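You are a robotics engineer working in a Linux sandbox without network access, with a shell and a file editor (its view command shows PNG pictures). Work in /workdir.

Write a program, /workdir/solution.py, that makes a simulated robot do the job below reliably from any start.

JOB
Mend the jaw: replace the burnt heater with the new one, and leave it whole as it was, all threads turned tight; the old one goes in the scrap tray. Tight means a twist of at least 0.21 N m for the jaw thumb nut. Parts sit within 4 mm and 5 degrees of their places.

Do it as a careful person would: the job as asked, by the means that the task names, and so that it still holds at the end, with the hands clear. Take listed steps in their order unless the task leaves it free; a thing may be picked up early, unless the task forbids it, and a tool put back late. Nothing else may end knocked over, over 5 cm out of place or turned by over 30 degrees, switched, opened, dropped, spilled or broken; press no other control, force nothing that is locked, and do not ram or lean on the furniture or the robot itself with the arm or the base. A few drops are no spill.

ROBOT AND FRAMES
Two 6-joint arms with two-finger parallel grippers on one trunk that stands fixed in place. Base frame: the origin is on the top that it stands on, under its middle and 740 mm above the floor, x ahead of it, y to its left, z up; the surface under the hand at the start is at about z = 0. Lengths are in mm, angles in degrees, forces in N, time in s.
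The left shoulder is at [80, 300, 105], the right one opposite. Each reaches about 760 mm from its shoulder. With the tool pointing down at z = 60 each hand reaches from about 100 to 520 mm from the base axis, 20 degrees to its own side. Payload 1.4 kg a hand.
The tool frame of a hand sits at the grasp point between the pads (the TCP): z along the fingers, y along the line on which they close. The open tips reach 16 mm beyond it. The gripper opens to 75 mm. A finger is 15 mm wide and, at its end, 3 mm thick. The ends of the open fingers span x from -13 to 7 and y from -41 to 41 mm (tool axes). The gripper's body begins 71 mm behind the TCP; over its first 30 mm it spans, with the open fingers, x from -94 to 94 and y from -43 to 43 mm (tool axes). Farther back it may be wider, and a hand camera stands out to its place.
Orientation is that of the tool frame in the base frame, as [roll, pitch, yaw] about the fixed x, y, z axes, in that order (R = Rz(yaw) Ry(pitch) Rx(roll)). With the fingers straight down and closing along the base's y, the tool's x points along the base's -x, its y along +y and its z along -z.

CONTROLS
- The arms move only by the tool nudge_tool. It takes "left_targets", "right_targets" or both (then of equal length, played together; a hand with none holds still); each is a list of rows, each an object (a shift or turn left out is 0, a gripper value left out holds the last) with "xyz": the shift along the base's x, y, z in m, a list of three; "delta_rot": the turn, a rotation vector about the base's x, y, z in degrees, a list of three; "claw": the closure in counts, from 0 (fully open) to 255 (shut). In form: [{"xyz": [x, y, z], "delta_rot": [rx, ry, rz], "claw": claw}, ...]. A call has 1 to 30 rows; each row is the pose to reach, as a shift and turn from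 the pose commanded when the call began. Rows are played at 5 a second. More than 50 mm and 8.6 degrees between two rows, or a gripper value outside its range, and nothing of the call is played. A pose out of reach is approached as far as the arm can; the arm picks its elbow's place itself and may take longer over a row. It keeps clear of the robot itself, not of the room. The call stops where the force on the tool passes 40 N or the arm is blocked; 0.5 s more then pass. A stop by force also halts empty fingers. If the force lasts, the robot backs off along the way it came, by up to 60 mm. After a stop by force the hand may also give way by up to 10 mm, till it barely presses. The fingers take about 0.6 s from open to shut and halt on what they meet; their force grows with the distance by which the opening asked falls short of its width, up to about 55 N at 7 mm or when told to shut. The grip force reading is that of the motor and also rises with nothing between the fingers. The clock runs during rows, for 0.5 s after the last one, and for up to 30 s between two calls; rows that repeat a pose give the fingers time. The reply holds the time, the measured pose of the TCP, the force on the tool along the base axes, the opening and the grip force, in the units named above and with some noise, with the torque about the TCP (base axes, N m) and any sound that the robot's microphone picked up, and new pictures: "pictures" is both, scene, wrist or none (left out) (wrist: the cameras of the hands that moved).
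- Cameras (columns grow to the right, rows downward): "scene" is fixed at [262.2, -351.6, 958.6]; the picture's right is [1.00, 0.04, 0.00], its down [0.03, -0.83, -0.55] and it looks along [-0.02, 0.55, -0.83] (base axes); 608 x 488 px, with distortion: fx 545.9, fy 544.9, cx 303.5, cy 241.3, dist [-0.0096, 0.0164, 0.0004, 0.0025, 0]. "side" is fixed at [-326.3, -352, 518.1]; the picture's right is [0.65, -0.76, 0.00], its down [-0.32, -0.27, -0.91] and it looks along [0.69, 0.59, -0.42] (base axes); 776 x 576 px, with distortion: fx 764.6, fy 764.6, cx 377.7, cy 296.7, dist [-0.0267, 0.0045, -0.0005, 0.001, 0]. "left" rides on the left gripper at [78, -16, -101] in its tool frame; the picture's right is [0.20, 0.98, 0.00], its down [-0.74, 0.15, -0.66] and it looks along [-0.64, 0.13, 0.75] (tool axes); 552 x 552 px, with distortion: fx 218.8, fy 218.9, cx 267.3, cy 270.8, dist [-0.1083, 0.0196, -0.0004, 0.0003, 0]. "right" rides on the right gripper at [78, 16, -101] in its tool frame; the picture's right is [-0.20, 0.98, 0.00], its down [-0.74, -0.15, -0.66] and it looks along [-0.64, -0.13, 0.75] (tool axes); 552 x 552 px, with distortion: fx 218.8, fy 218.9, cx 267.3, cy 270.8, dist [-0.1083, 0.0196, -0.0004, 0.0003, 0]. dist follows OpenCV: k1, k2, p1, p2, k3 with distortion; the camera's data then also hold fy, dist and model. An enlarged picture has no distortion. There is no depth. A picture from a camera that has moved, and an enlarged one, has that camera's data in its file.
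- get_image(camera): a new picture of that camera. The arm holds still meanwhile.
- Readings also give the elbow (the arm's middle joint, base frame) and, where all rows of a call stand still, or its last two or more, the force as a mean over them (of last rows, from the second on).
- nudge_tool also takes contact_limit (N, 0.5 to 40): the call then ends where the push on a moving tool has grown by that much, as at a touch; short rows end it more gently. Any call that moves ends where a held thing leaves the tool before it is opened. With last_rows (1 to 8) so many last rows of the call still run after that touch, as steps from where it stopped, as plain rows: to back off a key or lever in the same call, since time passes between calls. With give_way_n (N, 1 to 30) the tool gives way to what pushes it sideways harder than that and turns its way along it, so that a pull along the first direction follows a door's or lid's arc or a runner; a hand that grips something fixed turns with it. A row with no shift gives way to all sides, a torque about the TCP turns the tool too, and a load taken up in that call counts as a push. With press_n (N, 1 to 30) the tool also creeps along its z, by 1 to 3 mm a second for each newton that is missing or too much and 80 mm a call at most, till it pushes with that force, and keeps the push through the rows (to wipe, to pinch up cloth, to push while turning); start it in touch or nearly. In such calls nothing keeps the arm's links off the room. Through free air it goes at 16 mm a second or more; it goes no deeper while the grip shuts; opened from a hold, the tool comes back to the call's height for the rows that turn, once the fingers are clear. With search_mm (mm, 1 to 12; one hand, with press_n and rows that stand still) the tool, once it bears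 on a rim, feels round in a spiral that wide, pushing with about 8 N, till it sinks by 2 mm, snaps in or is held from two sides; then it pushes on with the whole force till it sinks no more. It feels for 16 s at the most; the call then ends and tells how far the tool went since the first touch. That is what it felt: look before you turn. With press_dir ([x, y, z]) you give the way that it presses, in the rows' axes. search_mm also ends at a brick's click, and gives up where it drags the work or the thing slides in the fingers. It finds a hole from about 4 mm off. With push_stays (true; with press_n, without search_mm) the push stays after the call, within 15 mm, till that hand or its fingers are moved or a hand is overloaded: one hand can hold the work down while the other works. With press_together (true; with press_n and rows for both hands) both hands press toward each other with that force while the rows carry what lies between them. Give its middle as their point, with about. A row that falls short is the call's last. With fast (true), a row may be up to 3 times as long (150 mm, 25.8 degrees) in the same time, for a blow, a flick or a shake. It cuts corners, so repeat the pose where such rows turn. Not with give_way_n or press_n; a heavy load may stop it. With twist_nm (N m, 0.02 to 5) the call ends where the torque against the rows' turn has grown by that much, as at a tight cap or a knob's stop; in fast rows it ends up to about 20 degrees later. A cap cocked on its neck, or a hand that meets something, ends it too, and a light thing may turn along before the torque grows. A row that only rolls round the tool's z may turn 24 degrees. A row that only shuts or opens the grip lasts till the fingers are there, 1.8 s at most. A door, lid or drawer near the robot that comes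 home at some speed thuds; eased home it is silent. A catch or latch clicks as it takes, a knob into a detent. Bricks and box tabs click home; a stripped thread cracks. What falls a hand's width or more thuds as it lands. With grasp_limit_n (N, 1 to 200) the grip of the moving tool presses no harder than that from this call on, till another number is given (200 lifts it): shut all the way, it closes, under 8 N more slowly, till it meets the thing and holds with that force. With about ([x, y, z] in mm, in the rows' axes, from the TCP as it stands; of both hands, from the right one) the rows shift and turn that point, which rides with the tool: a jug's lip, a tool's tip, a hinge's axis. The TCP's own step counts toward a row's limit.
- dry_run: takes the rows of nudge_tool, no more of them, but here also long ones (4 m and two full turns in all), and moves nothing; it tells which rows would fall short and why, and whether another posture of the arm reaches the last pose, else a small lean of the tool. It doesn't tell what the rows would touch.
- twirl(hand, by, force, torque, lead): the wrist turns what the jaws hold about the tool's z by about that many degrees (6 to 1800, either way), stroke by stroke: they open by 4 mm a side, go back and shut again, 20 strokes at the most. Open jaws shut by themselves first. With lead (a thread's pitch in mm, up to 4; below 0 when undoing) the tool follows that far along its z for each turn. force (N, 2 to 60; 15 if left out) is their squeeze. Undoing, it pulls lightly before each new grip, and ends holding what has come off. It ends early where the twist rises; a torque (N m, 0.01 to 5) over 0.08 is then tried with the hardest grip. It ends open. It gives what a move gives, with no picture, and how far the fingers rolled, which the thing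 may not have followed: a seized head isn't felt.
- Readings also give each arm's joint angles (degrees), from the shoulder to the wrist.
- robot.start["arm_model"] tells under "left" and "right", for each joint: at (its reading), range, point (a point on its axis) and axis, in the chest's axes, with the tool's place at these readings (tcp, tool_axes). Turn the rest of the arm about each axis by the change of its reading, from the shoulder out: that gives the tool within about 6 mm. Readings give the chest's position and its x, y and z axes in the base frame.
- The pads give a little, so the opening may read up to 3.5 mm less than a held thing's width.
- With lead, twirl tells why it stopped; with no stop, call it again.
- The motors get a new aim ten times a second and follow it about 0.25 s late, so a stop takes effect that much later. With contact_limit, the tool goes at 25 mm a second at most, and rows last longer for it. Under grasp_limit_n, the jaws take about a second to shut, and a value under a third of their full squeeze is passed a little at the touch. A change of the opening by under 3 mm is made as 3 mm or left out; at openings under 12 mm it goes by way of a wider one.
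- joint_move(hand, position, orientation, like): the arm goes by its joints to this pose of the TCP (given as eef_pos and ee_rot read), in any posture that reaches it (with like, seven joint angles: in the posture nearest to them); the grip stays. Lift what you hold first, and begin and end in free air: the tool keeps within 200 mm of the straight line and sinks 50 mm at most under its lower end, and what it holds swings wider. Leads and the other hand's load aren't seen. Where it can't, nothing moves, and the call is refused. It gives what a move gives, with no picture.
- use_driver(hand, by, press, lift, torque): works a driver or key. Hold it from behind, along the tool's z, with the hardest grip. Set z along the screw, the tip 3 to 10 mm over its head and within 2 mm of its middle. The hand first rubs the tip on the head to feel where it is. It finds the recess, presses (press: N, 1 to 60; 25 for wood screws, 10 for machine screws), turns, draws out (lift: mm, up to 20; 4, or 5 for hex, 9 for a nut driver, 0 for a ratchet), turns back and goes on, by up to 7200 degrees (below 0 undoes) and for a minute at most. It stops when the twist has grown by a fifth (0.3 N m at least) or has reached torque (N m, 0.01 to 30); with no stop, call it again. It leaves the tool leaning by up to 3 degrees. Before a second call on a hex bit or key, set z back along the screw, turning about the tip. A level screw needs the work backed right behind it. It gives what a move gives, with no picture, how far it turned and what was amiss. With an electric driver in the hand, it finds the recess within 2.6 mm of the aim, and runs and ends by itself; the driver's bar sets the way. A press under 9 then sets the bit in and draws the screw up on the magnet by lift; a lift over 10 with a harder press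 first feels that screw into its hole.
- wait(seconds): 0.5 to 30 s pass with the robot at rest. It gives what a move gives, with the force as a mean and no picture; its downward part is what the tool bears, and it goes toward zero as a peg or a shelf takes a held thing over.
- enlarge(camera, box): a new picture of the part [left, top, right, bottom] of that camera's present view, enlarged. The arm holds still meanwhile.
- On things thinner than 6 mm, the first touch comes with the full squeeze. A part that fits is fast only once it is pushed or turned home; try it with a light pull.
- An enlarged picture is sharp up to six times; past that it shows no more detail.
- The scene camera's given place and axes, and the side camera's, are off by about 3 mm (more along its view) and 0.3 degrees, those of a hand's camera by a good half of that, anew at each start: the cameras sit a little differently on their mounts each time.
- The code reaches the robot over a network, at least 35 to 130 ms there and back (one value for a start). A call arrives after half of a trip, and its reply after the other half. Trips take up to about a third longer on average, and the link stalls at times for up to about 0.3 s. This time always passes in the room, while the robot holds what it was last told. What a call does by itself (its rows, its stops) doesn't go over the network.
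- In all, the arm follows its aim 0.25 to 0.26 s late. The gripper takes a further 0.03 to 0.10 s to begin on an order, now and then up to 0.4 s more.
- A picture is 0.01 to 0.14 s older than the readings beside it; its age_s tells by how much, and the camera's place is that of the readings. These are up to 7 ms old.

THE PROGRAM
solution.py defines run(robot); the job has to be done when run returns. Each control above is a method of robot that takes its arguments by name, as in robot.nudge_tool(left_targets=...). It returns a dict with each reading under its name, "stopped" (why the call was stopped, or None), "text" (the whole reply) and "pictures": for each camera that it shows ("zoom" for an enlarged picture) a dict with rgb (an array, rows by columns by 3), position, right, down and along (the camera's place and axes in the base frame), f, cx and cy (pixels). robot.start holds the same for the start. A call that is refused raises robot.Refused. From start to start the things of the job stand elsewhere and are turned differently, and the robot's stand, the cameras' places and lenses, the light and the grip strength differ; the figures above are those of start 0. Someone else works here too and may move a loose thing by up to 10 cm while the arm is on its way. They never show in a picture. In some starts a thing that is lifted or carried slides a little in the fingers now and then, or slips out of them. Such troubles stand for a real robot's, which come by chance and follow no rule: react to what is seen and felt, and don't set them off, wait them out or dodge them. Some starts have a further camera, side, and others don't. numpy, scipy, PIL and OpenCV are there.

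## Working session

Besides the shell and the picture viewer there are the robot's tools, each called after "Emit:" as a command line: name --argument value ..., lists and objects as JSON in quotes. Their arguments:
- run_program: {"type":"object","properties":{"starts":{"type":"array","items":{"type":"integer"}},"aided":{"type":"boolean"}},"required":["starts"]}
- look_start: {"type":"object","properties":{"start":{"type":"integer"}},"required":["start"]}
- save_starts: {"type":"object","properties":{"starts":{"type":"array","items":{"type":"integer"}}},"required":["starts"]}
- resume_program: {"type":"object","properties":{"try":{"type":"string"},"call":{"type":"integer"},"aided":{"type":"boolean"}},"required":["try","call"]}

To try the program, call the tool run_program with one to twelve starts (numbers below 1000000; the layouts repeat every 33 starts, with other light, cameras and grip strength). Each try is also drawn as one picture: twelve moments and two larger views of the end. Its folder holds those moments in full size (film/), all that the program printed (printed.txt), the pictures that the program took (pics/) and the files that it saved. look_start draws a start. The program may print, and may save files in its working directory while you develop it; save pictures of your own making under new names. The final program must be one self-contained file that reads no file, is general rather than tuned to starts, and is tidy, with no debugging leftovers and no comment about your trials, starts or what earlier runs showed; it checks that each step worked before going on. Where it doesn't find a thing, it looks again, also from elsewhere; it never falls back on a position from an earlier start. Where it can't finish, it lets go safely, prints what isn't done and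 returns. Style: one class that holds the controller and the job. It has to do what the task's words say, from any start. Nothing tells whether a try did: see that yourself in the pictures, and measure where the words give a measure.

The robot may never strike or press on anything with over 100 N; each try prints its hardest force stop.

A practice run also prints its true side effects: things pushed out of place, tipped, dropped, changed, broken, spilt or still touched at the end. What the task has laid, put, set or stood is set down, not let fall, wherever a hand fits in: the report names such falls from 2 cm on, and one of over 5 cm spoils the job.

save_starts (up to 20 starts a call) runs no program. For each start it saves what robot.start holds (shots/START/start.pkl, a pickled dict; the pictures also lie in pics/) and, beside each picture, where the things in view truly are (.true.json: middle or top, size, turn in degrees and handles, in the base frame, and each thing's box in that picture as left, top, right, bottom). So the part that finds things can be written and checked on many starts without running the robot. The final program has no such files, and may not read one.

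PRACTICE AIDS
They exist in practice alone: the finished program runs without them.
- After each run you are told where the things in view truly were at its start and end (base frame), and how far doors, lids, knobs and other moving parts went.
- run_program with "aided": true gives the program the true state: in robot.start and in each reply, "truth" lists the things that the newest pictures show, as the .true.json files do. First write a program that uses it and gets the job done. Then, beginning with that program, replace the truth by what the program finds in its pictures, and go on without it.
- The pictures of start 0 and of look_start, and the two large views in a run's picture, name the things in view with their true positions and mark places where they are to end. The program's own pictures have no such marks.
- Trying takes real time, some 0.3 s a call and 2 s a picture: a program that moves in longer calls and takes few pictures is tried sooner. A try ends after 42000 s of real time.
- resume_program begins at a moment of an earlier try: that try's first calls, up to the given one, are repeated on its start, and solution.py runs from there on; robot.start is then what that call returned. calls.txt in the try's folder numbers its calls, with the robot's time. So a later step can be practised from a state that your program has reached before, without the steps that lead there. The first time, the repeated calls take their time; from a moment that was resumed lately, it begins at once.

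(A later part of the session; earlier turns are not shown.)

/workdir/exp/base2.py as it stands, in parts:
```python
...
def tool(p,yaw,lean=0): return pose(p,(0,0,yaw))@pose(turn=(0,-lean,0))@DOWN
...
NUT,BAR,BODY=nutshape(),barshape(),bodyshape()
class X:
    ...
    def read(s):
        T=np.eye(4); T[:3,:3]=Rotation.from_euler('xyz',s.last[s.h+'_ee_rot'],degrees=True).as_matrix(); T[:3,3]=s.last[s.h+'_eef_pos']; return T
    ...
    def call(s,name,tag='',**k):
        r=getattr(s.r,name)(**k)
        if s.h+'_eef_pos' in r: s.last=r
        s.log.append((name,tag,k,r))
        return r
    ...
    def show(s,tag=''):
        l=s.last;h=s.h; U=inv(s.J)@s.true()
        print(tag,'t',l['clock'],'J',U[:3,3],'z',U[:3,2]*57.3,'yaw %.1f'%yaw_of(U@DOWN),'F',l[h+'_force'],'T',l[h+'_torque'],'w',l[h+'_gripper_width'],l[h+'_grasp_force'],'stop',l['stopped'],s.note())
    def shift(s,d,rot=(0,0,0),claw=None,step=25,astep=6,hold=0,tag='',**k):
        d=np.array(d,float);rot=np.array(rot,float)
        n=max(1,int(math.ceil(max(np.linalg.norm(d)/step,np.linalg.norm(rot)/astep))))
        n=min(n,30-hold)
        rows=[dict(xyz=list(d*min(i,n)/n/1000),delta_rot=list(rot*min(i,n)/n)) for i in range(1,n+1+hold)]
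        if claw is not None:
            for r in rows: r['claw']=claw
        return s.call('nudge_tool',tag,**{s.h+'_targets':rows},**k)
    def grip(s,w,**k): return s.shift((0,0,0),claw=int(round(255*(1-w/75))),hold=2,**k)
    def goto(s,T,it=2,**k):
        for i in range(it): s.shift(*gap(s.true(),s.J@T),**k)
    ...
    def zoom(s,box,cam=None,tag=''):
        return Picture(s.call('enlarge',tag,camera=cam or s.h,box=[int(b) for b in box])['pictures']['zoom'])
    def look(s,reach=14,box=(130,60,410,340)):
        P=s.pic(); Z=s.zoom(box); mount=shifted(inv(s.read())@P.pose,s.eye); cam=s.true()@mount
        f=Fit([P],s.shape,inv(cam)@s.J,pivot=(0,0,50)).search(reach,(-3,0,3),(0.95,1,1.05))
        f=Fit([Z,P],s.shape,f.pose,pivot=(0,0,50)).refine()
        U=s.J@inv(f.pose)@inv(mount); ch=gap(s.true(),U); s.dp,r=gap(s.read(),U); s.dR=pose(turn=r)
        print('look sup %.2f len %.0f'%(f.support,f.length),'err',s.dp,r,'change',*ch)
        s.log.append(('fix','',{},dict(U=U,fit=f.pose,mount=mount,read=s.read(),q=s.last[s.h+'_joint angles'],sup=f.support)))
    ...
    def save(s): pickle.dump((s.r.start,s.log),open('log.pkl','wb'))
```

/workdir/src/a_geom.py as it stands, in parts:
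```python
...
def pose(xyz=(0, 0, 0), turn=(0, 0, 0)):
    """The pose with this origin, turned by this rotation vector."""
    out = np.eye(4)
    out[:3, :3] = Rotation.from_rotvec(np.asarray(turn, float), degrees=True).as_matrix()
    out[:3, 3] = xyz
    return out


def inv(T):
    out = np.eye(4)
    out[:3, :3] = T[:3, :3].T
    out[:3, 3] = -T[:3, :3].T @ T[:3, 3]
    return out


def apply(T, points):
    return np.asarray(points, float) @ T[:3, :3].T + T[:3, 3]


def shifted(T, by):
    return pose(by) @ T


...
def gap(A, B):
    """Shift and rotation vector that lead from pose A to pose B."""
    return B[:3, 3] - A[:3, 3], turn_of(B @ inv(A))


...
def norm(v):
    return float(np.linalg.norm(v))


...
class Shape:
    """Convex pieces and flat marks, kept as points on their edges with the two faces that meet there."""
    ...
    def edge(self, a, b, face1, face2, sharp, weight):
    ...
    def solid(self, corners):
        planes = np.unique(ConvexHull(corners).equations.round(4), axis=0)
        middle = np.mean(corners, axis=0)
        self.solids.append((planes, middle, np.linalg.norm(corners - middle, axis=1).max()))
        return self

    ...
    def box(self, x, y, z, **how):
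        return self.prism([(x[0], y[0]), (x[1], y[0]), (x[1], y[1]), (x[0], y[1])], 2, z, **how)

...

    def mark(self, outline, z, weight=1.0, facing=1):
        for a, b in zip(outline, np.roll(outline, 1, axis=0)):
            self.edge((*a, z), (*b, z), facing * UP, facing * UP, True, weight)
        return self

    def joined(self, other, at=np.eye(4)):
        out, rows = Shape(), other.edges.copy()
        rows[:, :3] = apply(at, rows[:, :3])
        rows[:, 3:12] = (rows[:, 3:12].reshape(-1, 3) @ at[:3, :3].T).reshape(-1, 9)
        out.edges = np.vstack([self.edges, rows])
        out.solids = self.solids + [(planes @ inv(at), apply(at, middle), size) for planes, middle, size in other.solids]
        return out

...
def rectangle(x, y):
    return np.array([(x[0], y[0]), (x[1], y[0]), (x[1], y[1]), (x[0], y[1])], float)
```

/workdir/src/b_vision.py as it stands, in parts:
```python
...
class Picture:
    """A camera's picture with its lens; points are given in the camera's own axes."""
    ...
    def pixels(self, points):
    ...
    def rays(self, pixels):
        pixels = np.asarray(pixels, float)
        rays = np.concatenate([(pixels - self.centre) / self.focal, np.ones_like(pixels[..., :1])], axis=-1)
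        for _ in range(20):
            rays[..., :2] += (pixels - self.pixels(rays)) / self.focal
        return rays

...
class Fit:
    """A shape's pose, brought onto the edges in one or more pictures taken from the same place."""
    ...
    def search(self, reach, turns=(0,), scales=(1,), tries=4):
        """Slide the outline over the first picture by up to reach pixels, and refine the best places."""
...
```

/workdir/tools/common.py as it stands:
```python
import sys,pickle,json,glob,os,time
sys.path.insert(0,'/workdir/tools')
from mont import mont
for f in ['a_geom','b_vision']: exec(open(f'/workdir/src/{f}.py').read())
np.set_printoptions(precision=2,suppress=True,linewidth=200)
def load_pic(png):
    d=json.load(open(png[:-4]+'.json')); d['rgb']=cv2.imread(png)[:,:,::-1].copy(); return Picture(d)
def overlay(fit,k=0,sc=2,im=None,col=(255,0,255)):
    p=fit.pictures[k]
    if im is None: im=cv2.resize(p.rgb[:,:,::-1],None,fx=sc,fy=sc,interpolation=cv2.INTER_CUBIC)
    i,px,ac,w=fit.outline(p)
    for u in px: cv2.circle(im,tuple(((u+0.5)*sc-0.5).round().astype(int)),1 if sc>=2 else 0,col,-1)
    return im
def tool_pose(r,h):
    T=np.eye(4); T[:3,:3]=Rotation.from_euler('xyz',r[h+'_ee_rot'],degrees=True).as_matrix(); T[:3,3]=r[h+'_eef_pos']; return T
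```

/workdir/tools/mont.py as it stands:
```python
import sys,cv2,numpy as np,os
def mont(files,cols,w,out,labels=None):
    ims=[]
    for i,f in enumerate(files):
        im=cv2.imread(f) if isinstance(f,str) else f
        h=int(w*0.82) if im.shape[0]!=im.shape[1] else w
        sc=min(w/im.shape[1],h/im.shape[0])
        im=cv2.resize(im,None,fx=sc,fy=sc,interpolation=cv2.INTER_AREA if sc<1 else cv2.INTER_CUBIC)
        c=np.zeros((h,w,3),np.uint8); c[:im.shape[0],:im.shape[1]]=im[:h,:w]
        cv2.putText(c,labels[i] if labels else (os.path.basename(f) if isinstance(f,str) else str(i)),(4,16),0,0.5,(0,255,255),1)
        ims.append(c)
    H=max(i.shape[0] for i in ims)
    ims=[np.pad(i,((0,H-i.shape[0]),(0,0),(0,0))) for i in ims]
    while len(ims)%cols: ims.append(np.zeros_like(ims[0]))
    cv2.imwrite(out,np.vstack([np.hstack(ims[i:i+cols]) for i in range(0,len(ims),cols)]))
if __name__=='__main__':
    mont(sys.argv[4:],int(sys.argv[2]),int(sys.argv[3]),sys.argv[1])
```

View /workdir/view/m1.png

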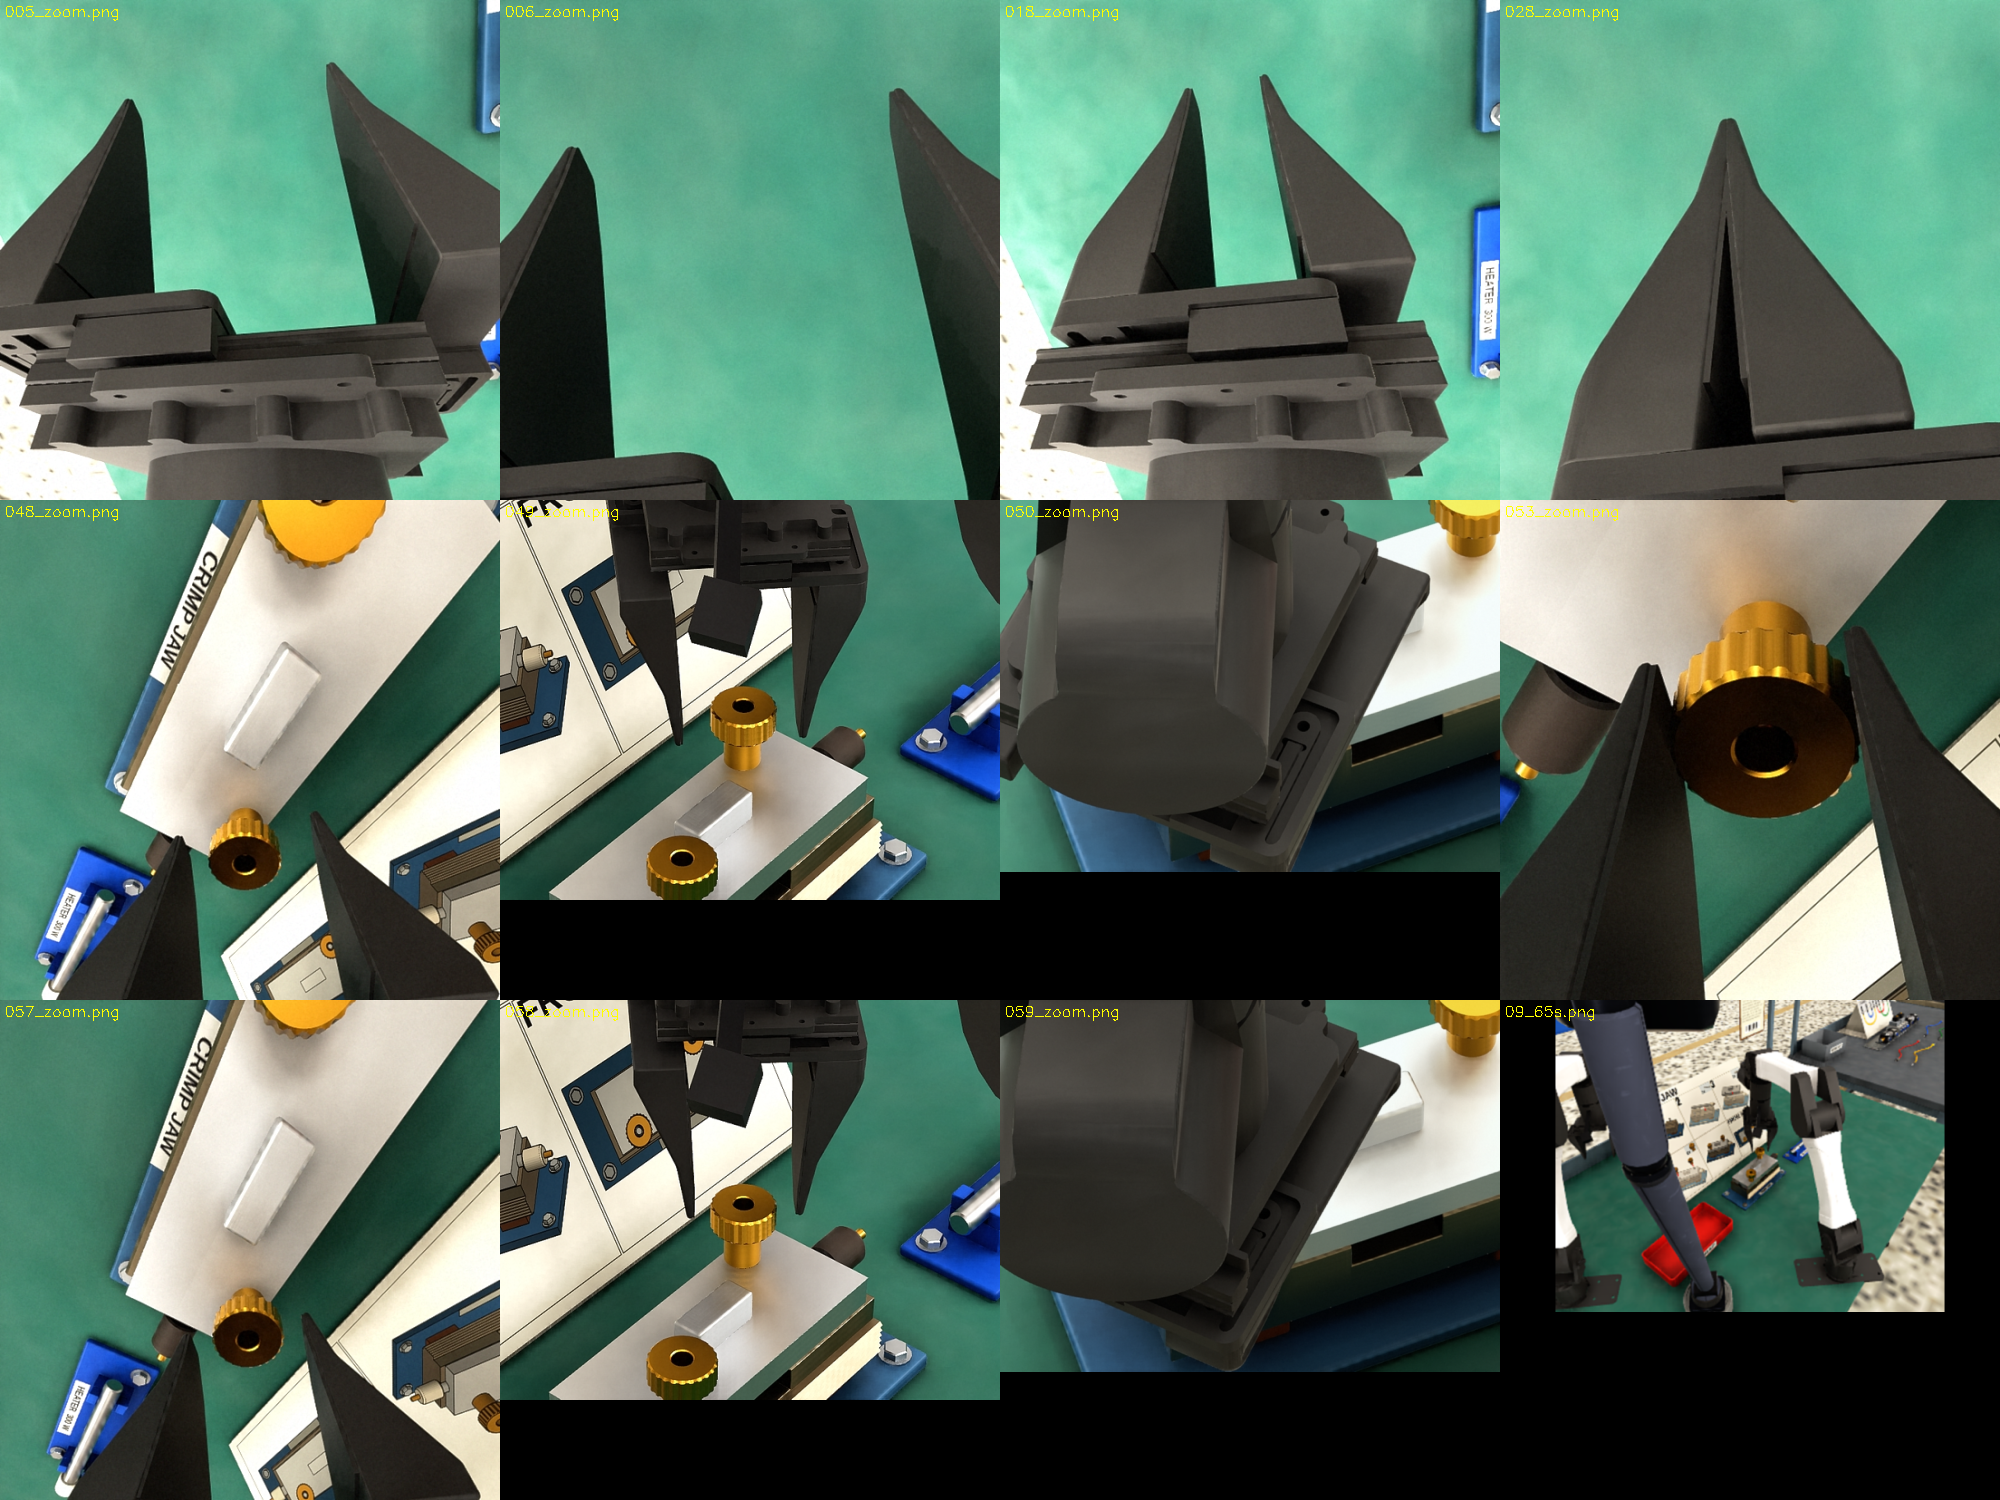

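```bash
cd /workdir; python3 - <<'E'
import re
s=open('src/a_geom.py').read()
s=s.replace('''    def mark(self''','''    def loft(self, sections, weights):
        """Convex pieces between four-cornered sections; only their outline counts as edges."""
        sections = np.asarray(sections, float)
        for near, far, weight in zip(sections, sections[1:], weights):
            middle = (near + far).mean(axis=0) / 2
            sides = np.cross(np.roll(far, -1, axis=0) - near, far - np.roll(near, -1, axis=0))
            sides *= (np.sign((sides * (near - middle)).sum(1)) / np.linalg.norm(sides, axis=1))[:, None]
            for i in range(4):
                self.edge(near[i], far[i], sides[i - 1], sides[i], False, weight)
            self.solid(np.vstack([near, far]))
        return self

    def mark(self''')
open('src/a_geom.py','w').write(s)
E
cat > tools/t2.py <<'E'
from common import *
start,log=pickle.load(open('runs/006_start1/log.pkl','rb'))
pics=[]
for name,tag,k,r in log:
    if 'right_eef_pos' in r: last=r
    if tag=='finger':
        P=Picture(list(r['pictures'].values())[0]); pics.append((P,inv(tool_pose(last,'right'))@P.pose,last['right_gripper_width']))
print(pics[0][1])
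def tri(obs):
    def f(p):
        o=[]
        for i,sg,uv in obs:
            P,M,w=pics[i]; o+=list(P.pixels(apply(inv(M),(p[0],sg*(p[1]+w/2),p[2])))-np.array(uv)*552/500)
        return o
    r=least_squares(f,[0,0,0]); return r.x,np.abs(r.fun).max()
print('tip',tri([(1,-1,(130,100)),(1,1,(331,64)),(10,-1,(189,89)),(10,1,(264,75))]))
print('okink',tri([(1,-1,(100,150)),(1,1,(373,105)),(10,-1,(170,140)),(10,1,(286,120))]))
print('obend',tri([(10,-1,(85,243)),(10,1,(400,225)),(17,-1,(85,372)),(17,1,(400,362))]))
print('bi',tri([(1,-1,(142,120)),(1,1,(327,90)),(2,-1,(93,180)),(2,1,(390,133))]))
print('fi bend',tri([(1,1,(441,252)),(10,1,(310,262)),(17,1,(247,385))]))
print('corner',tri([(10,1,(416,256)),(17,1,(415,420)),(10,-1,(68,300))]))
print('rail',tri([(1,-1,(25,385)),(1,1,(447,383))]))
E
python3 tools/t2.py
```

```text
[[  -0.2    -0.74   -0.64   78.41]
 [   0.98   -0.15   -0.13   16.24]
 [   0.     -0.66    0.75 -101.58]
 [   0.      0.      0.      1.  ]]
tip (array([ 4.35,  4.2 , 21.42]), np.float64(5.108323736645275))
okink (array([ 3.75,  9.79, -8.82]), np.float64(10.532860427038997))
obend (array([ -4.31,  29.32, -46.54]), np.float64(17.17491580732053))
bi (array([-9.22,  4.55, 23.47]), np.float64(1.7245599988299603))
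fi bend (array([ 16.7 ,   6.21, -65.63]), np.float64(19.82083622875149))
corner (array([  3.25,  27.7 , -62.96]), np.float64(10.667101947792048))
rail (array([  6.87,   0.66, -84.53]), np.float64(12.909933297825148))
```

```bash
cd /workdir; cat > tools/t2.py <<'E'
from common import *
from t1 import bundle
start,log=pickle.load(open('runs/006_start1/log.pkl','rb'))
pics=[]
for name,tag,k,r in log:
    if 'right_eef_pos' in r: last=r
    if tag=='finger':
        P=Picture(list(r['pictures'].values())[0]); pics.append((P,inv(tool_pose(last,'right'))@P.pose,last['right_gripper_width']))
O=dict(tip=[(1,-1,(130,100)),(1,1,(331,64)),(10,-1,(189,89)),(10,1,(264,75)),(17,-1,(225,119)),(17,1,(233,118))],
okink=[(1,-1,(100,150)),(1,1,(373,105)),(10,-1,(170,140)),(10,1,(286,120)),(17,-1,(197,205)),(17,1,(259,187))],
obend=[(10,-1,(85,243)),(10,1,(400,225)),(17,-1,(85,372)),(17,1,(400,362))],
bi=[(1,-1,(142,120)),(1,1,(327,90)),(2,-1,(93,180)),(2,1,(390,133))],
fib=[(1,1,(441,252)),(10,1,(310,262)),(17,1,(247,385)),(10,-1,(153,255)),(17,-1,(203,382)),(1,-1,(55,262))],
corner=[(10,1,(416,256)),(17,1,(415,420))])
def f(v):
    o=[]
    for n,obs in enumerate(O.values()):
        p=v[3*n+1:3*n+4]
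        for i,sg,uv in obs:
            P,M,w=pics[i]; o+=list(P.pixels(apply(inv(shifted(M,(0,v[0],0))),(p[0],sg*(p[1]+w/2),p[2])))-np.array(uv)*552/500)
    return o
r=least_squares(f,np.zeros(19),loss='soft_l1'); print(r.x[0]); print(dict(zip(O,r.x[1:].reshape(-1,3)))); print(r.fun.round(0))
E
python3 tools/t2.py
```

```text
-2.763442053063905
{'tip': array([12.77,  0.9 ,  8.33]), 'okink': array([ 12.56,   5.8 , -19.63]), 'obend': array([  8.66,  23.72, -56.7 ]), 'bi': array([ 5.7 , -2.62,  2.11]), 'fib': array([ 15.17,   3.04, -62.05]), 'corner': array([ 16.02,  22.48, -69.47])}
[ -1.  -2.   2.  -3.   2.  -1.  -0.   0.   1.   1.   1.   1.  -3.  -1.  -1.   1.  -1.  -1.   2.   0.   4.  -4.   1.   6.   2.  18.  -8.  -1.  -2.  25.   0.  -4.  -0.   1.  -0.  -1.   1.   2.   0.
  -1. -15. -31. -10. -24.   2.  -1.  -0.   2.   1.   8.  -6.   5.   0.   6.  -0.  -1.]
```

```bash
cd /workdir; cat > tools/t3.py <<'E'
from common import *
start,log=pickle.load(open('runs/006_start1/log.pkl','rb'))
pics=[]
for name,tag,k,r in log:
    if 'right_eef_pos' in r: last=r
    if tag=='finger':
        P=Picture(list(r['pictures'].values())[0]); pics.append((P,shifted(inv(tool_pose(last,'right'))@P.pose,(0,-2.76,0)),last['right_gripper_width']))
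# sweep: for a plane x=const*z+..., show the silhouettes; instead carve a visual hull per finger
xs=np.arange(-40,30,0.25); zs=np.arange(-75,25,0.25)
out=[]
for i in (1,7,13):
    im=pics[i][0].rgb[:,:,::-1].astype(np.float32); im=np.clip(255*(im/140)**1.0,0,255).astype(np.uint8)
    im=cv2.resize(im,None,fx=1.2,fy=1.2,interpolation=cv2.INTER_CUBIC); out.append(im)
cv2.imwrite('view/m1.png',np.hstack(out))
from scipy import ndimage as ni
for sg in (-1,1):
  for side in (-1,1):
    rows=[]
    for v in range(0,18):
        if v%3==0: continue
        P,M,w=pics[v]
        if w<5: continue
        g=P.rgb.astype(float); gr=g[:,:,1]-g[:,:,0]; lum=g.mean(2)
        m=ni.gaussian_filter(lum,0.7)
        pts=[]
        for y in range(5,330 if v%3==1 else 480,3):
            row=m[y]; d=(row<110).astype(int); e=np.diff(d); a=np.flatnonzero(e==1); b=np.flatnonzero(e==-1)
            ed=sorted([(x+(110-row[x])/(row[x+1]-row[x]),1) for x in a]+[(x+(110-row[x])/(row[x+1]-row[x]),-1) for x in b])
            for x,k in ed:
                ray=M[:3,:3]@P.rays((x,y)); t=(10-M[0,3])/ray[0]; p=M[:3,3]+t*ray
                if np.sign(p[1])==sg and k==-sg*side and abs(p[1])<w/2+32: pts.append(ray)
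        rows.append((np.array(pts),M[:3,3]-np.array([0,sg*w/2,0])))
    # at each pitch angle in the x-z plane the rays of all openings meet in one point
    print('finger',sg,'outer' if side==1 else 'inner')
    for ang in np.arange(28.5,64,2.5):
        A=[];b=[]
        for r,c in rows:
            if len(r)<3: continue
            th=np.degrees(np.arctan2(-r[:,0],r[:,2])); o=np.argsort(th)
            if ang<th.min() or ang>th.max(): continue
            sl=np.interp(ang,th[o],(r[:,1]/np.hypot(r[:,0],r[:,2]))[o]); A.append([1,-sl]); b.append(c[1])
        if len(A)>3:
            A=np.array(A);b=np.array(b); x=least_squares(lambda x:A@x-b,[0,100],loss='cauchy',f_scale=0.2); y,d=x.x
            print('  ',ang,np.array([c[0]-d*math.sin(math.radians(ang)),y*sg,c[2]+d*math.cos(math.radians(ang))]),np.median(abs(x.fun)).round(2),end=';')
    print()
E
python3 tools/t3.py
```

```text
finger -1 inner
   31.0 [10.94  2.25 11.4 ] 0.03;   33.5 [ 4.35  0.96 10.96] 0.06;   36.0 [-1.48  0.99  8.99] 0.07;   38.5 [-5.5   0.98  4.48] 0.06;   41.0 [-9.46  0.97  0.04] 0.06;   43.5 [-13.32   1.02  -4.41] 0.07;   46.0 [-17.29   1.29  -8.68] 0.06;   48.5 [-21.17   1.55 -13.02] 0.05;   51.0 [-25.32   1.92 -17.15] 0.08;   53.5 [-28.92   2.04 -21.75] 0.06;   56.0 [-32.8    2.3  -26.17] 0.09;   58.5 [-36.9    2.61 -30.55] 0.08;   61.0 [-40.95   2.86 -35.06] 0.07;   63.5 [-45.13   3.21 -39.65] 0.07;
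finger -1 outer
   31.0 [13.9   2.06  6.47] 0.05;   33.5 [11.82  5.49 -0.33] 0.11;   36.0 [11.62  7.16 -9.05] 0.09;   38.5 [ 11.81   8.66 -17.29] 0.08;   41.0 [ 11.52  11.72 -24.1 ] 0.03;   43.5 [ 11.5   14.44 -30.56] 0.04;   46.0 [ 11.55  16.88 -36.53] 0.05;   48.5 [ 11.39  19.24 -41.83] 0.05;   51.0 [ 11.39  21.34 -46.88] 0.07;   53.5 [ 11.13  23.39 -51.39] 0.05;   56.0 [ 10.42  24.84 -55.33] 0.06;   58.5 [  9.51  25.65 -58.99] 0.1;   61.0 [ 129.25  -78.7  -129.41] 14.06;   63.5 [ 185.96  -90.29 -154.86] 0.79;
finger 1 inner
   31.0 [11.78 -0.11 10.01] 0.09;   33.5 [ 4.53 -1.07 10.68] 0.12;   36.0 [-1.5  -1.03  9.02] 0.08;   38.5 [-5.55 -0.97  4.54] 0.09;   41.0 [-4.75 -1.63 -5.38] 0.21;   43.5 [ -0.05  -0.66 -18.39] 1.31;   46.0 [-11.48  -1.51 -14.29] 0.33;   48.5 [-21.95  -0.34 -12.33] 0.08;   51.0 [-17.39  -1.24 -23.57] 0.46;   53.5 [-20.16  -1.12 -28.23] 0.54;   56.0 [ -7.36   0.48 -43.34] 1.99;   58.5 [ -9.78   0.67 -47.16] 2.87;   61.0 [-16.68   0.88 -48.52] 2.48;   63.5 [-46.06   1.34 -39.18] 0.05;
finger 1 outer
   33.5 [11.27  3.86  0.51] 0.07;   36.0 [11.46  5.42 -8.82] 0.05;   38.5 [ 11.71   6.95 -17.16] 0.06;   41.0 [ 11.85   9.78 -24.47] 0.06;   43.5 [ 12.01  12.42 -31.1 ] 0.06;   46.0 [ 11.72  14.9  -36.7 ] 0.08;   48.5 [ -3.42  19.13 -28.73] 1.89;   51.0 [ 11.65  19.27 -47.09] 0.12;   53.5 [ 11.65  21.25 -51.77] 0.15;   56.0 [ 52.17   4.5  -83.49] 4.98;   58.5 [ 11.18  24.44 -60.01] 12.21;   61.0 [ 26.15   0.21 -72.25] 12.36;   63.5 [  7.76  24.49 -66.02] 0.05;
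```

View /workdir/view/m1.png

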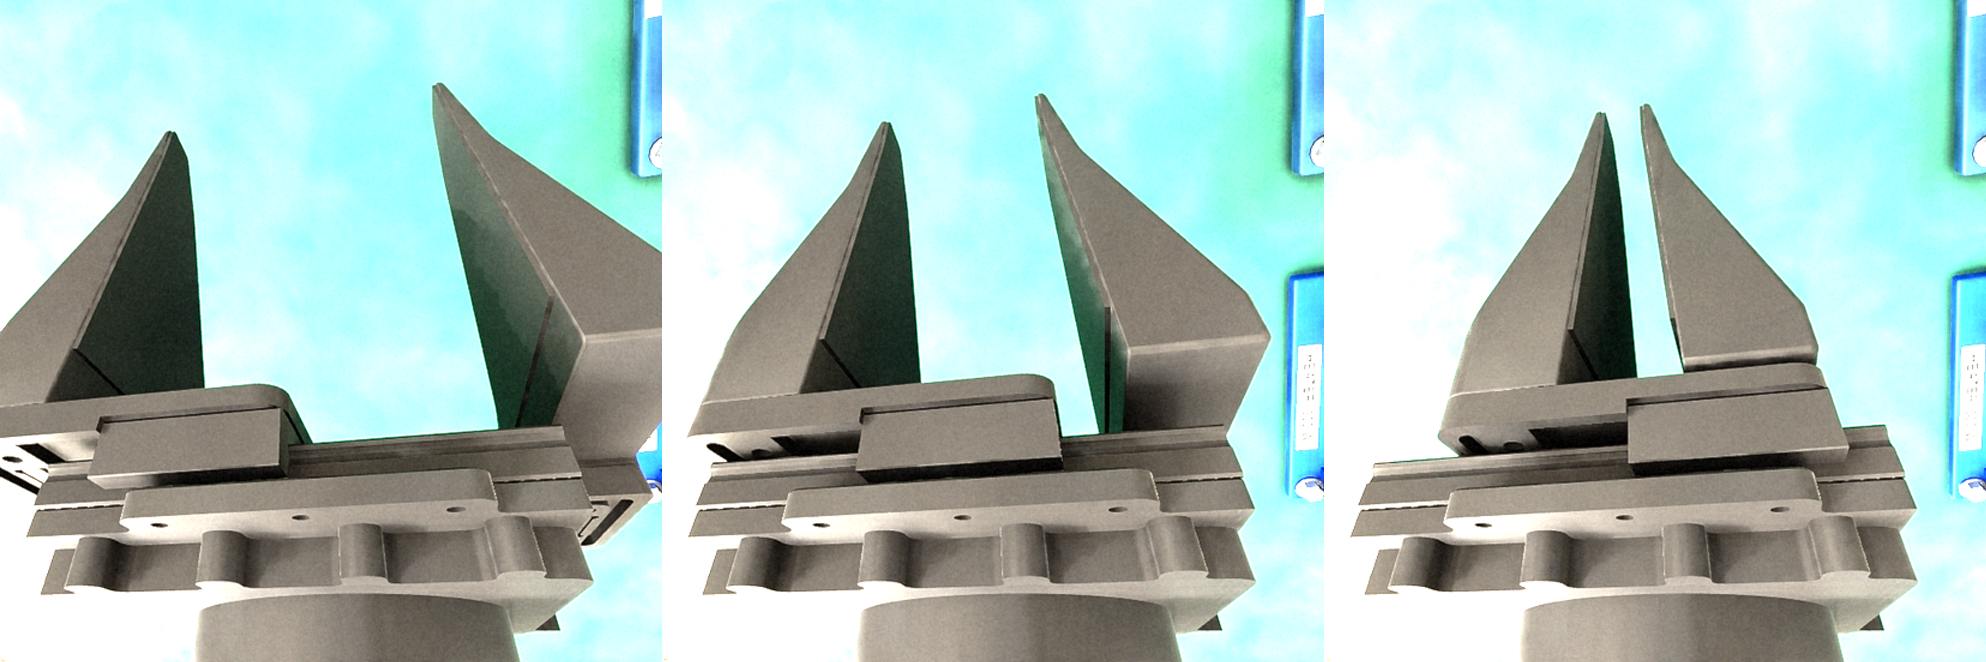

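```bash
cd /workdir; cat > src/c_shapes.py <<'E'

def hand_shape(opening):
    """The two fingers and the rail that carries them, in the tool's axes."""
    levels = ((16, -4.3, 0, 2.5), (0.6, -18.2, 0, 5.3), (-12.5, -29.8, 0.9, 7.8), (-50, -63.8, 3.2, 23.9),
              (-70, -70, 4, 25))
    shape = Shape().box((-94, 14), (-68, 68), (-100, -66), weight=0)
    for side in (-1, 1):
        shape.loft([[(x, side * (opening / 2 + y), z) for x, y in rectangle((back, 7), (inner, outer))]
                    for z, back, inner, outer in levels], weights=(1, 1, 1, 0))
    return shape

E
sed -i "s/\['a_geom','b_vision'\]/['a_geom','b_vision','c_shapes']/" tools/common.py
cat > tools/t4.py <<'E'
from common import *
def cal(Ps,M,w):
    f=Fit(Ps,hand_shape(w),inv(M),spread=(5,5,5,.2,.2,.2),pivot=M[:3,3]).search(8,(0,),(0.94,1,1.06))
    return f,*gap(M,inv(f.pose))
start,log=pickle.load(open('runs/006_start1/log.pkl','rb'))
pics=[]
for name,tag,k,r in log:
    if 'right_eef_pos' in r: last=r
    if tag=='finger':
        P=Picture(list(r['pictures'].values())[0]); M=inv(tool_pose(last,'right'))@P.pose
        f,e,r=cal([P],M,last['right_gripper_width']); print(last['right_gripper_width'],'%.2f'%f.support,e,r,f.error[:3]); pics.append(f)
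E=[]
for s in sorted(map(int,os.listdir('shots'))):
    if not os.path.exists(f'shots/{s}/start.pkl'): continue
    d=pickle.load(open(f'shots/{s}/start.pkl','rb'))
    for h in ('left','right'):
        P=Picture(d['pictures'][h]); M=inv(tool_pose(d,h))@P.pose; f,e,r=cal([P],M,d[h+'_gripper_width']); E.append(np.r_[e,r,f.support,M[:3,:3].T@e])
E=np.array(E); print(E[::2].mean(0),E[1::2].mean(0),E.std(0),np.abs(E).max(0),E[:,6].min(),sep='\n'); print(E[3])
mont([overlay(pics[i]) for i in (1,8)],2,700,'view/m1.png')
E
python3 tools/t4.py
```

```text
75.1 0.94 [-4.63 -1.62  6.26] [-0.02 -0.03  0.01] [0.36 0.51 0.72]
75.1 0.95 [-4.38 -1.67  6.03] [ 0.02 -0.1   0.01] [0.25 0.47 0.35]
75.1 0.95 [-4.42 -1.74  5.66] [-0.01 -0.07  0.02] [0.28 0.48 0.33]
58.1 0.94 [-5.   -1.81  6.18] [-0.02 -0.02  0.  ] [0.43 0.48 0.85]
58.1 0.94 [-4.67 -1.85  5.85] [ 0.02 -0.11 -0.  ] [0.28 0.42 0.4 ]
58.1 0.95 [-4.71 -1.92  5.42] [ 0.01 -0.06 -0.01] [0.26 0.39 0.3 ]
42.2 0.94 [-4.82 -1.69  5.89] [-0.01 -0.02 -0.01] [0.55 0.45 1.09]
42.2 0.94 [-4.54 -1.74  5.74] [ 0.03 -0.11 -0.01] [0.33 0.36 0.5 ]
42.2 0.94 [-4.41 -1.75  5.37] [ 0.04 -0.14 -0.01] [0.26 0.3  0.31]
25.9 0.92 [-5.61 -1.91  7.  ] [-0.01 -0.02 -0.01] [0.84 0.44 1.58]
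25.9 0.92 [-5.48 -1.96  7.13] [ 0.03 -0.09 -0.01] [0.47 0.32 0.72]
25.9 0.91 [-5.17 -1.94  6.87] [ 0.07 -0.21 -0.02] [0.32 0.22 0.4 ]
10.0 0.90 [-4.42 -1.74  4.97] [-0.04 -0.03 -0.1 ] [1.69 0.45 2.81]
10.0 0.91 [-5.14 -1.97  6.59] [ 0.03 -0.1  -0.11] [1.04 0.26 1.57]
10.0 0.87 [-5.11 -1.89  6.82] [ 0.1  -0.21 -0.07] [0.73 0.17 0.94]
0.0 0.68 [ 0.95 -0.5  -0.33] [ 0.   -0.    0.01] [2.52 0.67 3.72]
0.0 0.71 [ 1.77 -0.31 -1.38] [ 0.05 -0.03  0.03] [1.98 0.55 2.85]
0.0 0.67 [ 2.61 -0.02 -2.5 ] [ 0.13 -0.1   0.08] [1.4  0.44 1.88]
[ 0.47  0.32  2.52  0.01 -0.    0.    0.85  0.41 -1.96  1.64]
[ 0.27  0.1   2.91 -0.01 -0.01  0.    0.88  0.04 -2.13  2.01]
[1.65 1.11 1.57 0.04 0.01 0.02 0.05 1.1  1.19 1.95]
[4.02 3.2  6.52 0.09 0.04 0.04 0.94 3.51 4.76 7.81]
0.733893228237766
[-4.02 -2.36  6.52  0.03 -0.03 -0.01  0.93 -1.51 -0.95  7.81]
```

View /workdir/view/m1.png

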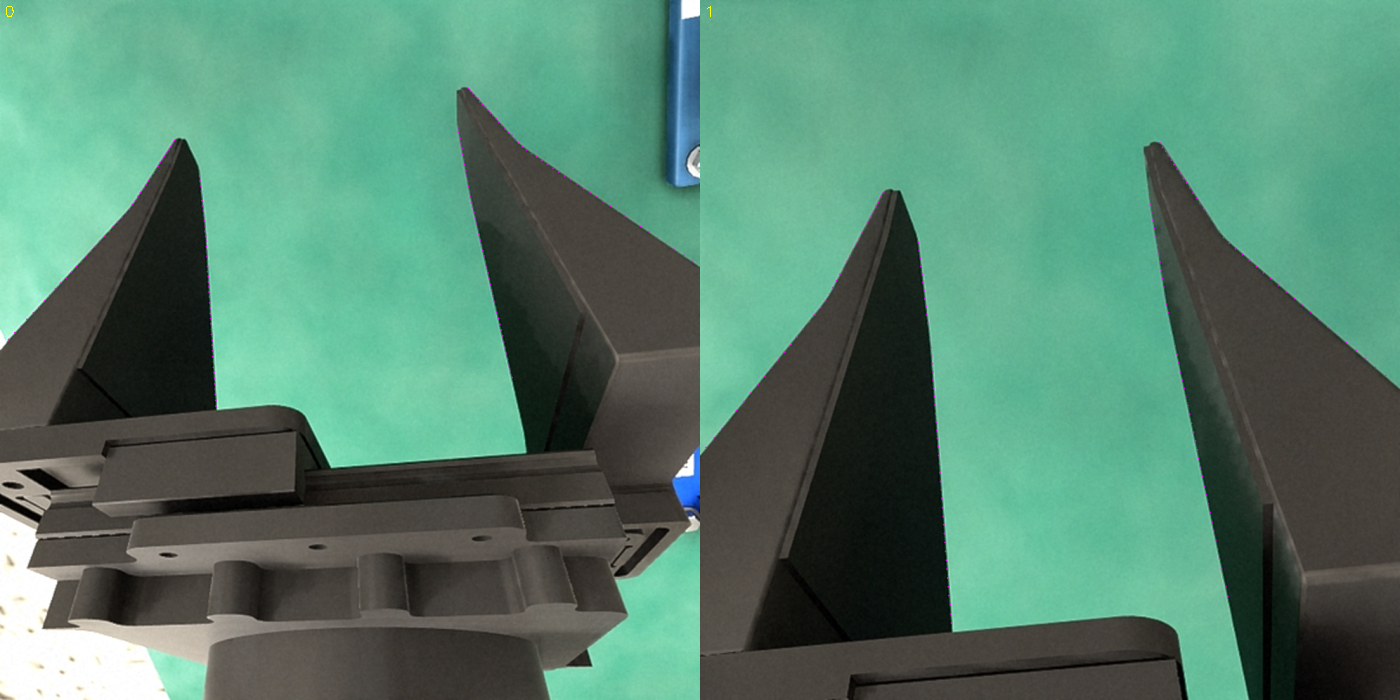

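```bash
cd /workdir; python3 - <<'E'
s=open('src/c_shapes.py').read()
s=s.replace('''((16, -4.3, 0, 2.5), (0.6, -18.2, 0, 5.3), (-12.5, -29.8, 0.9, 7.8), (-50, -63.8, 3.2, 23.9),
              (-70, -70, 4, 25))''','''((13.7, -4.7, 0, 2.5), (-1.7, -18.6, 0, 5.3), (-14.8, -30.2, 0.9, 7.8), (-52.3, -64.2, 3.2, 23.9),
              (-72, -70, 4, 25))''').replace('(back, 7)','(back, 6.6)').replace('(-100, -66)','(-100, -68)')
open('src/c_shapes.py','w').write(s)
s=open('exp/base2.py').read()
s=s.replace('''    def look(s''','''    def width(s): return s.last[s.h+'_gripper_width']
    def calib(s):
        Z=s.zoom([150,190,410,450]); M=inv(s.read())@Z.pose
        f=Fit([Z],hand_shape(s.width()),inv(M),spread=(5,5,5,.2,.2,.2),pivot=M[:3,3]).search(16,(0,),(0.94,1,1.06)); s.eye=gap(M,inv(f.pose))[0]; print('eye',s.eye,f.support)
    def look(s''')
s=s.replace("f=Fit([P],s.shape,inv(cam)@s.J,pivot","O=Shape().joined(hand_shape(s.width()),inv(mount))\n        f=Fit([P],s.shape,inv(cam)@s.J,O,pivot").replace("s.shape,f.pose,pivot","s.shape,f.pose,O,pivot")
open('exp/base2.py','w').write(s)
E
cat > exp/e3.py <<'E'
def run(robot):
    x=X(robot,'right',pose((357,-138,0),(0,0,-45)))
    x.calib()
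    x.goto(tool((30,10,130),45)); x.look(30); x.grip(50)
    x.goto(tool((45,20,115),45)); x.look()
    x.goto(tool((45,20,92),45)); x.look(); x.goto(tool((45,20,92),45)); x.show('at')
    for i in range(4):
        x.call('twirl',hand='right',by=-720,lead=-1.0,force=20); x.show('twirl'); x.look(box=(190,170,350,330))
        if x.width()<30: break
        x.goto(tool((45,20,94+2*i),45))
    x.far((45,20,90))
    x.shift((0,0,15)); x.show(); x.far((45,20,90)); x.look(box=(190,170,350,330))
    x.save()
E
cat > mk <<'E'
#!/bin/bash
cat src/a_geom.py src/b_vision.py src/c_shapes.py exp/base2.py exp/$1.py > solution.py; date
E
chmod +x mk; ./mk e3
```

```text
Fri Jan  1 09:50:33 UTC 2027
```

Emit:
run_program --starts '[1]' --aided true

```text
start 1: the program ran to its end; ended at 316 s after 41 calls; force stops 0; side effects: none; picture: runs/007_start1/film.png
truly, at the start (base frame, mm): new heater middle [520.0, -323.0, 26.0], turned 45.0 degrees; clamp bar middle [357.0, -138.0, 65.0], turned -45.0 degrees; jaw thumb nut middle [311.0, -120.0, 79.0], turned -45.0 degrees; jaw thumb nut middle [403.0, -156.0, 79.0], turned -45.0 degrees; burnt heater middle [375.0, -156.0, 50.0], turned 56.0 degrees; scrap tray top [159.0, 46.0, 4.0], turned -43.0 degrees; leaflet middle [494.0, 4.0, 133.0], turned -46.0 degrees; scrap tray middle [159.0, 46.0, 18.0], turned -43.0 degrees
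truly, at the end (base frame, mm): new heater middle [520.0, -323.0, 26.0], turned 45.0 degrees; clamp bar middle [357.0, -138.0, 65.0], turned -45.0 degrees; jaw thumb nut middle [311.0, -120.0, 79.0], turned -45.0 degrees; jaw thumb nut middle [403.0, -155.0, 87.0], turned -122.0 degrees; burnt heater middle [375.0, -156.0, 50.0], turned 56.0 degrees; scrap tray top [159.0, 46.0, 4.0], turned -43.0 degrees; leaflet middle [494.0, 4.0, 133.0], turned -46.0 degrees; scrap tray middle [159.0, 46.0, 18.0], turned -43.0 degrees
eye [-4.24 -2.42  3.92] 0.9485167611719425
look sup 0.77 len 1526 err [ 0.33 -4.83 -0.6 ] [1.14 3.14 0.55] change [ 0.33 -4.83 -0.6 ] [1.14 3.14 0.55]
look sup 0.77 len 1144 err [-0.29 -5.83 -1.16] [1.01 3.37 0.77] change [-0.61 -1.   -0.56] [-0.12  0.23  0.22]
look sup 0.78 len 1176 err [-0.36 -5.78 -1.8 ] [0.84 3.35 0.76] change [-0.07  0.05 -0.64] [-0.18 -0.02 -0.01]
at t 9.8 J [45.13 19.7  91.9 ] z [ -0.33   0.1  -57.3 ] yaw 44.7 F [1.9, 0.8, 0.6] T [-0.02, 0.01, 0.02] w 50.0 0.0 stop None []
twirl t 83.9 J [ 46.97  21.54 109.2 ] z [ -0.17   0.34 -57.3 ] yaw 42.4 F [-0.4, -0.3, -0.2] T [-0.01, -0.02, 0.0] w 42.9 0.0 stop None ['fingers rolled: -720.0', 'strokes: 6']
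look sup 0.62 len 757 err [-0.35 -5.76 -1.78] [0.89 3.17 0.6 ] change [0.   0.02 0.02] [ 0.05 -0.18 -0.16]
twirl t 158.8 J [ 46.18  20.92 111.22] z [ -0.01   0.58 -57.3 ] yaw 42.4 F [0.2, 0.5, 1.0] T [-0.04, 0.0, 0.02] w 42.2 0.1 stop None ['fingers rolled: -720.0', 'strokes: 6']
look sup 0.59 len 772 err [-0.34 -5.6  -1.65] [0.97 3.23 0.63] change [0.01 0.16 0.13] [0.08 0.06 0.02]
twirl t 240.6 J [ 44.38  20.47 114.45] z [  0.     0.71 -57.3 ] yaw 55.1 F [0.4, 0.7, 0.2] T [-0.03, -0.02, -0.01] w 42.9 0.2 stop None ['fingers rolled: -720.0', 'strokes: 7']
look sup 0.59 len 991 err [-0.2  -6.7  -1.84] [1.01 3.21 0.56] change [ 0.14 -1.1  -0.19] [ 0.04 -0.02 -0.07]
twirl t 314.0 J [ 48.29  19.86 116.06] z [  0.63  -0.09 -57.3 ] yaw -6.8 F [1.1, -0.3, 1.6] T [0.02, 0.04, -0.01] w 0.0 34.7 stop the grip shut on nothing ['fingers rolled: -670.0', 'strokes: 5', 'stopped: the grip shut on nothing']
look sup 0.59 len 1117 err [-0.67 -4.97 -2.22] [0.92 3.57 0.6 ] change [-0.46  1.73 -0.37] [-0.09  0.36  0.05]
 t 315.3 J [ 46.67  21.26 130.08] z [  0.56  -0.11 -57.3 ] yaw -6.6 F [-1.7, -0.6, 0.0] T [0.03, -0.02, 0.02] w 0.0 33.9 stop None []
look sup 0.58 len 1081 err [-0.28 -5.66 -2.  ] [1.1  3.56 0.46] change [ 0.39 -0.69  0.22] [ 0.17 -0.01 -0.14]
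```

```bash
cd /workdir; cat > tools/last.py <<'E'
import sys,glob,os; sys.path.insert(0,'/workdir/tools')
from mont import mont
d=sorted(glob.glob('/workdir/runs/*'))[-1] if len(sys.argv)<5 else glob.glob('/workdir/runs/'+sys.argv[4]+'*')[0]
z=sorted(glob.glob(d+'/pics/*zoom.png'),key=lambda f:int(os.path.basename(f).split('_')[0]))
mont([z[int(i)] for i in sys.argv[1].split(',')],int(sys.argv[2]),int(sys.argv[3]),'/workdir/view/m1.png')
E
python3 tools/last.py 4,-6,-3,-1 4 480
```

```text
(no output)
```

View /workdir/view/m1.png

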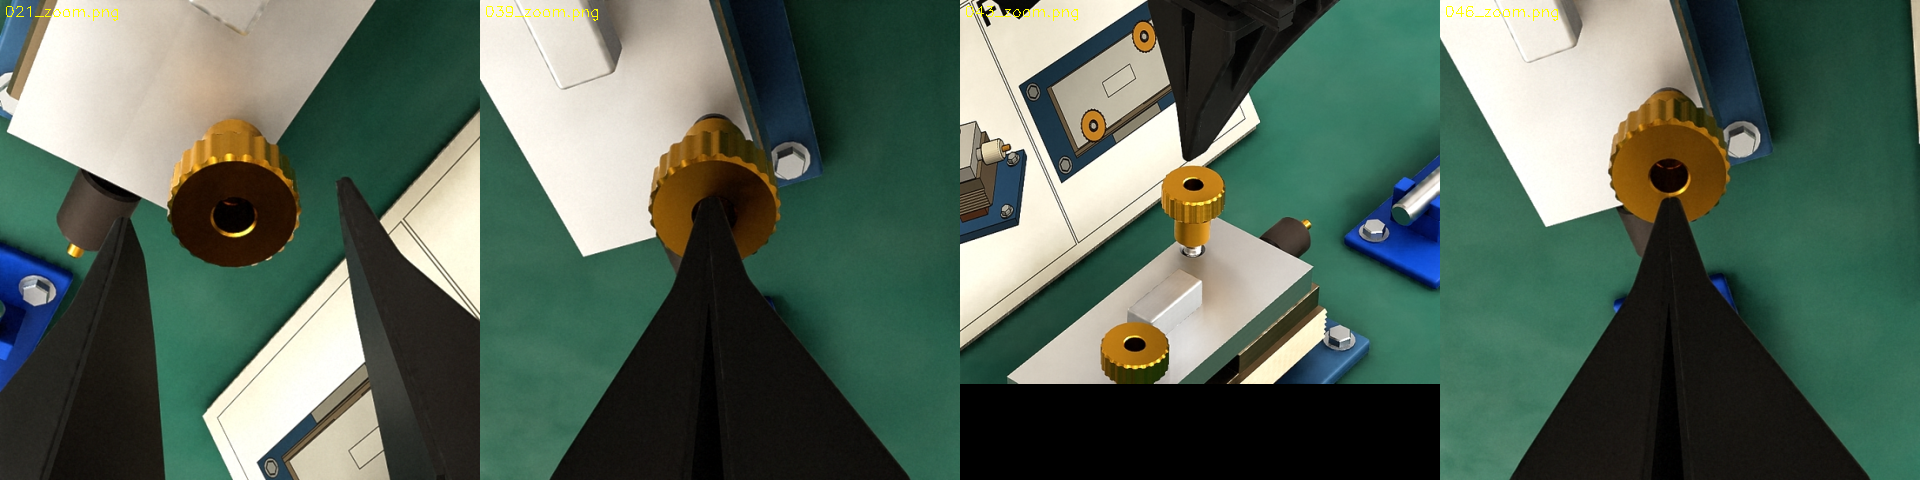

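```bash
cd /workdir; cat >> exp/base2.py <<'E'
def stroke(x,ang,dz,w_end=None,rate=22,**k):
    n=int(math.ceil(abs(ang)/rate)); ax=x.read()[:3,2]*-1
    rows=[dict(xyz=[0,0,dz*i/n/1000],delta_rot=list(ax*ang*i/n)) for i in range(1,n+1)]
    return x.call('nudge_tool',**{x.h+'_targets':rows},**k)
E
cat > exp/e4.py <<'E'
def run(robot):
    x=X(robot,'right',pose((357,-138,0),(0,0,-45)))
    x.eye=np.array([-4.24,-2.42,3.92]); x.grip(45); x.shape=BODY.joined(BAR).joined(NUT,pose((-45,-20,64)))
    x.look(30); x.goto(tool((45,20,120),45)); x.look()
    x.goto(tool((45,20,101),45)); x.show('at')
    x.grip(0,grasp_limit_n=20); x.show('shut')
    for i in range(4):
        x.shift((0,0,3),step=1); x.show('up')
    x.far((45,20,90),30); x.look(box=(190,170,350,330))
    x.shift((0,0,15)); x.show(); x.far((45,20,90),30); x.look(box=(190,170,350,330))
    x.save()
E
./mk e4; tail -3 runs/007_start1/calls.txt
```

```text
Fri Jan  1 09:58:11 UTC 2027
39 315.4 s enlarge
40 315.5 s get_image
41 315.5 s enlarge
```

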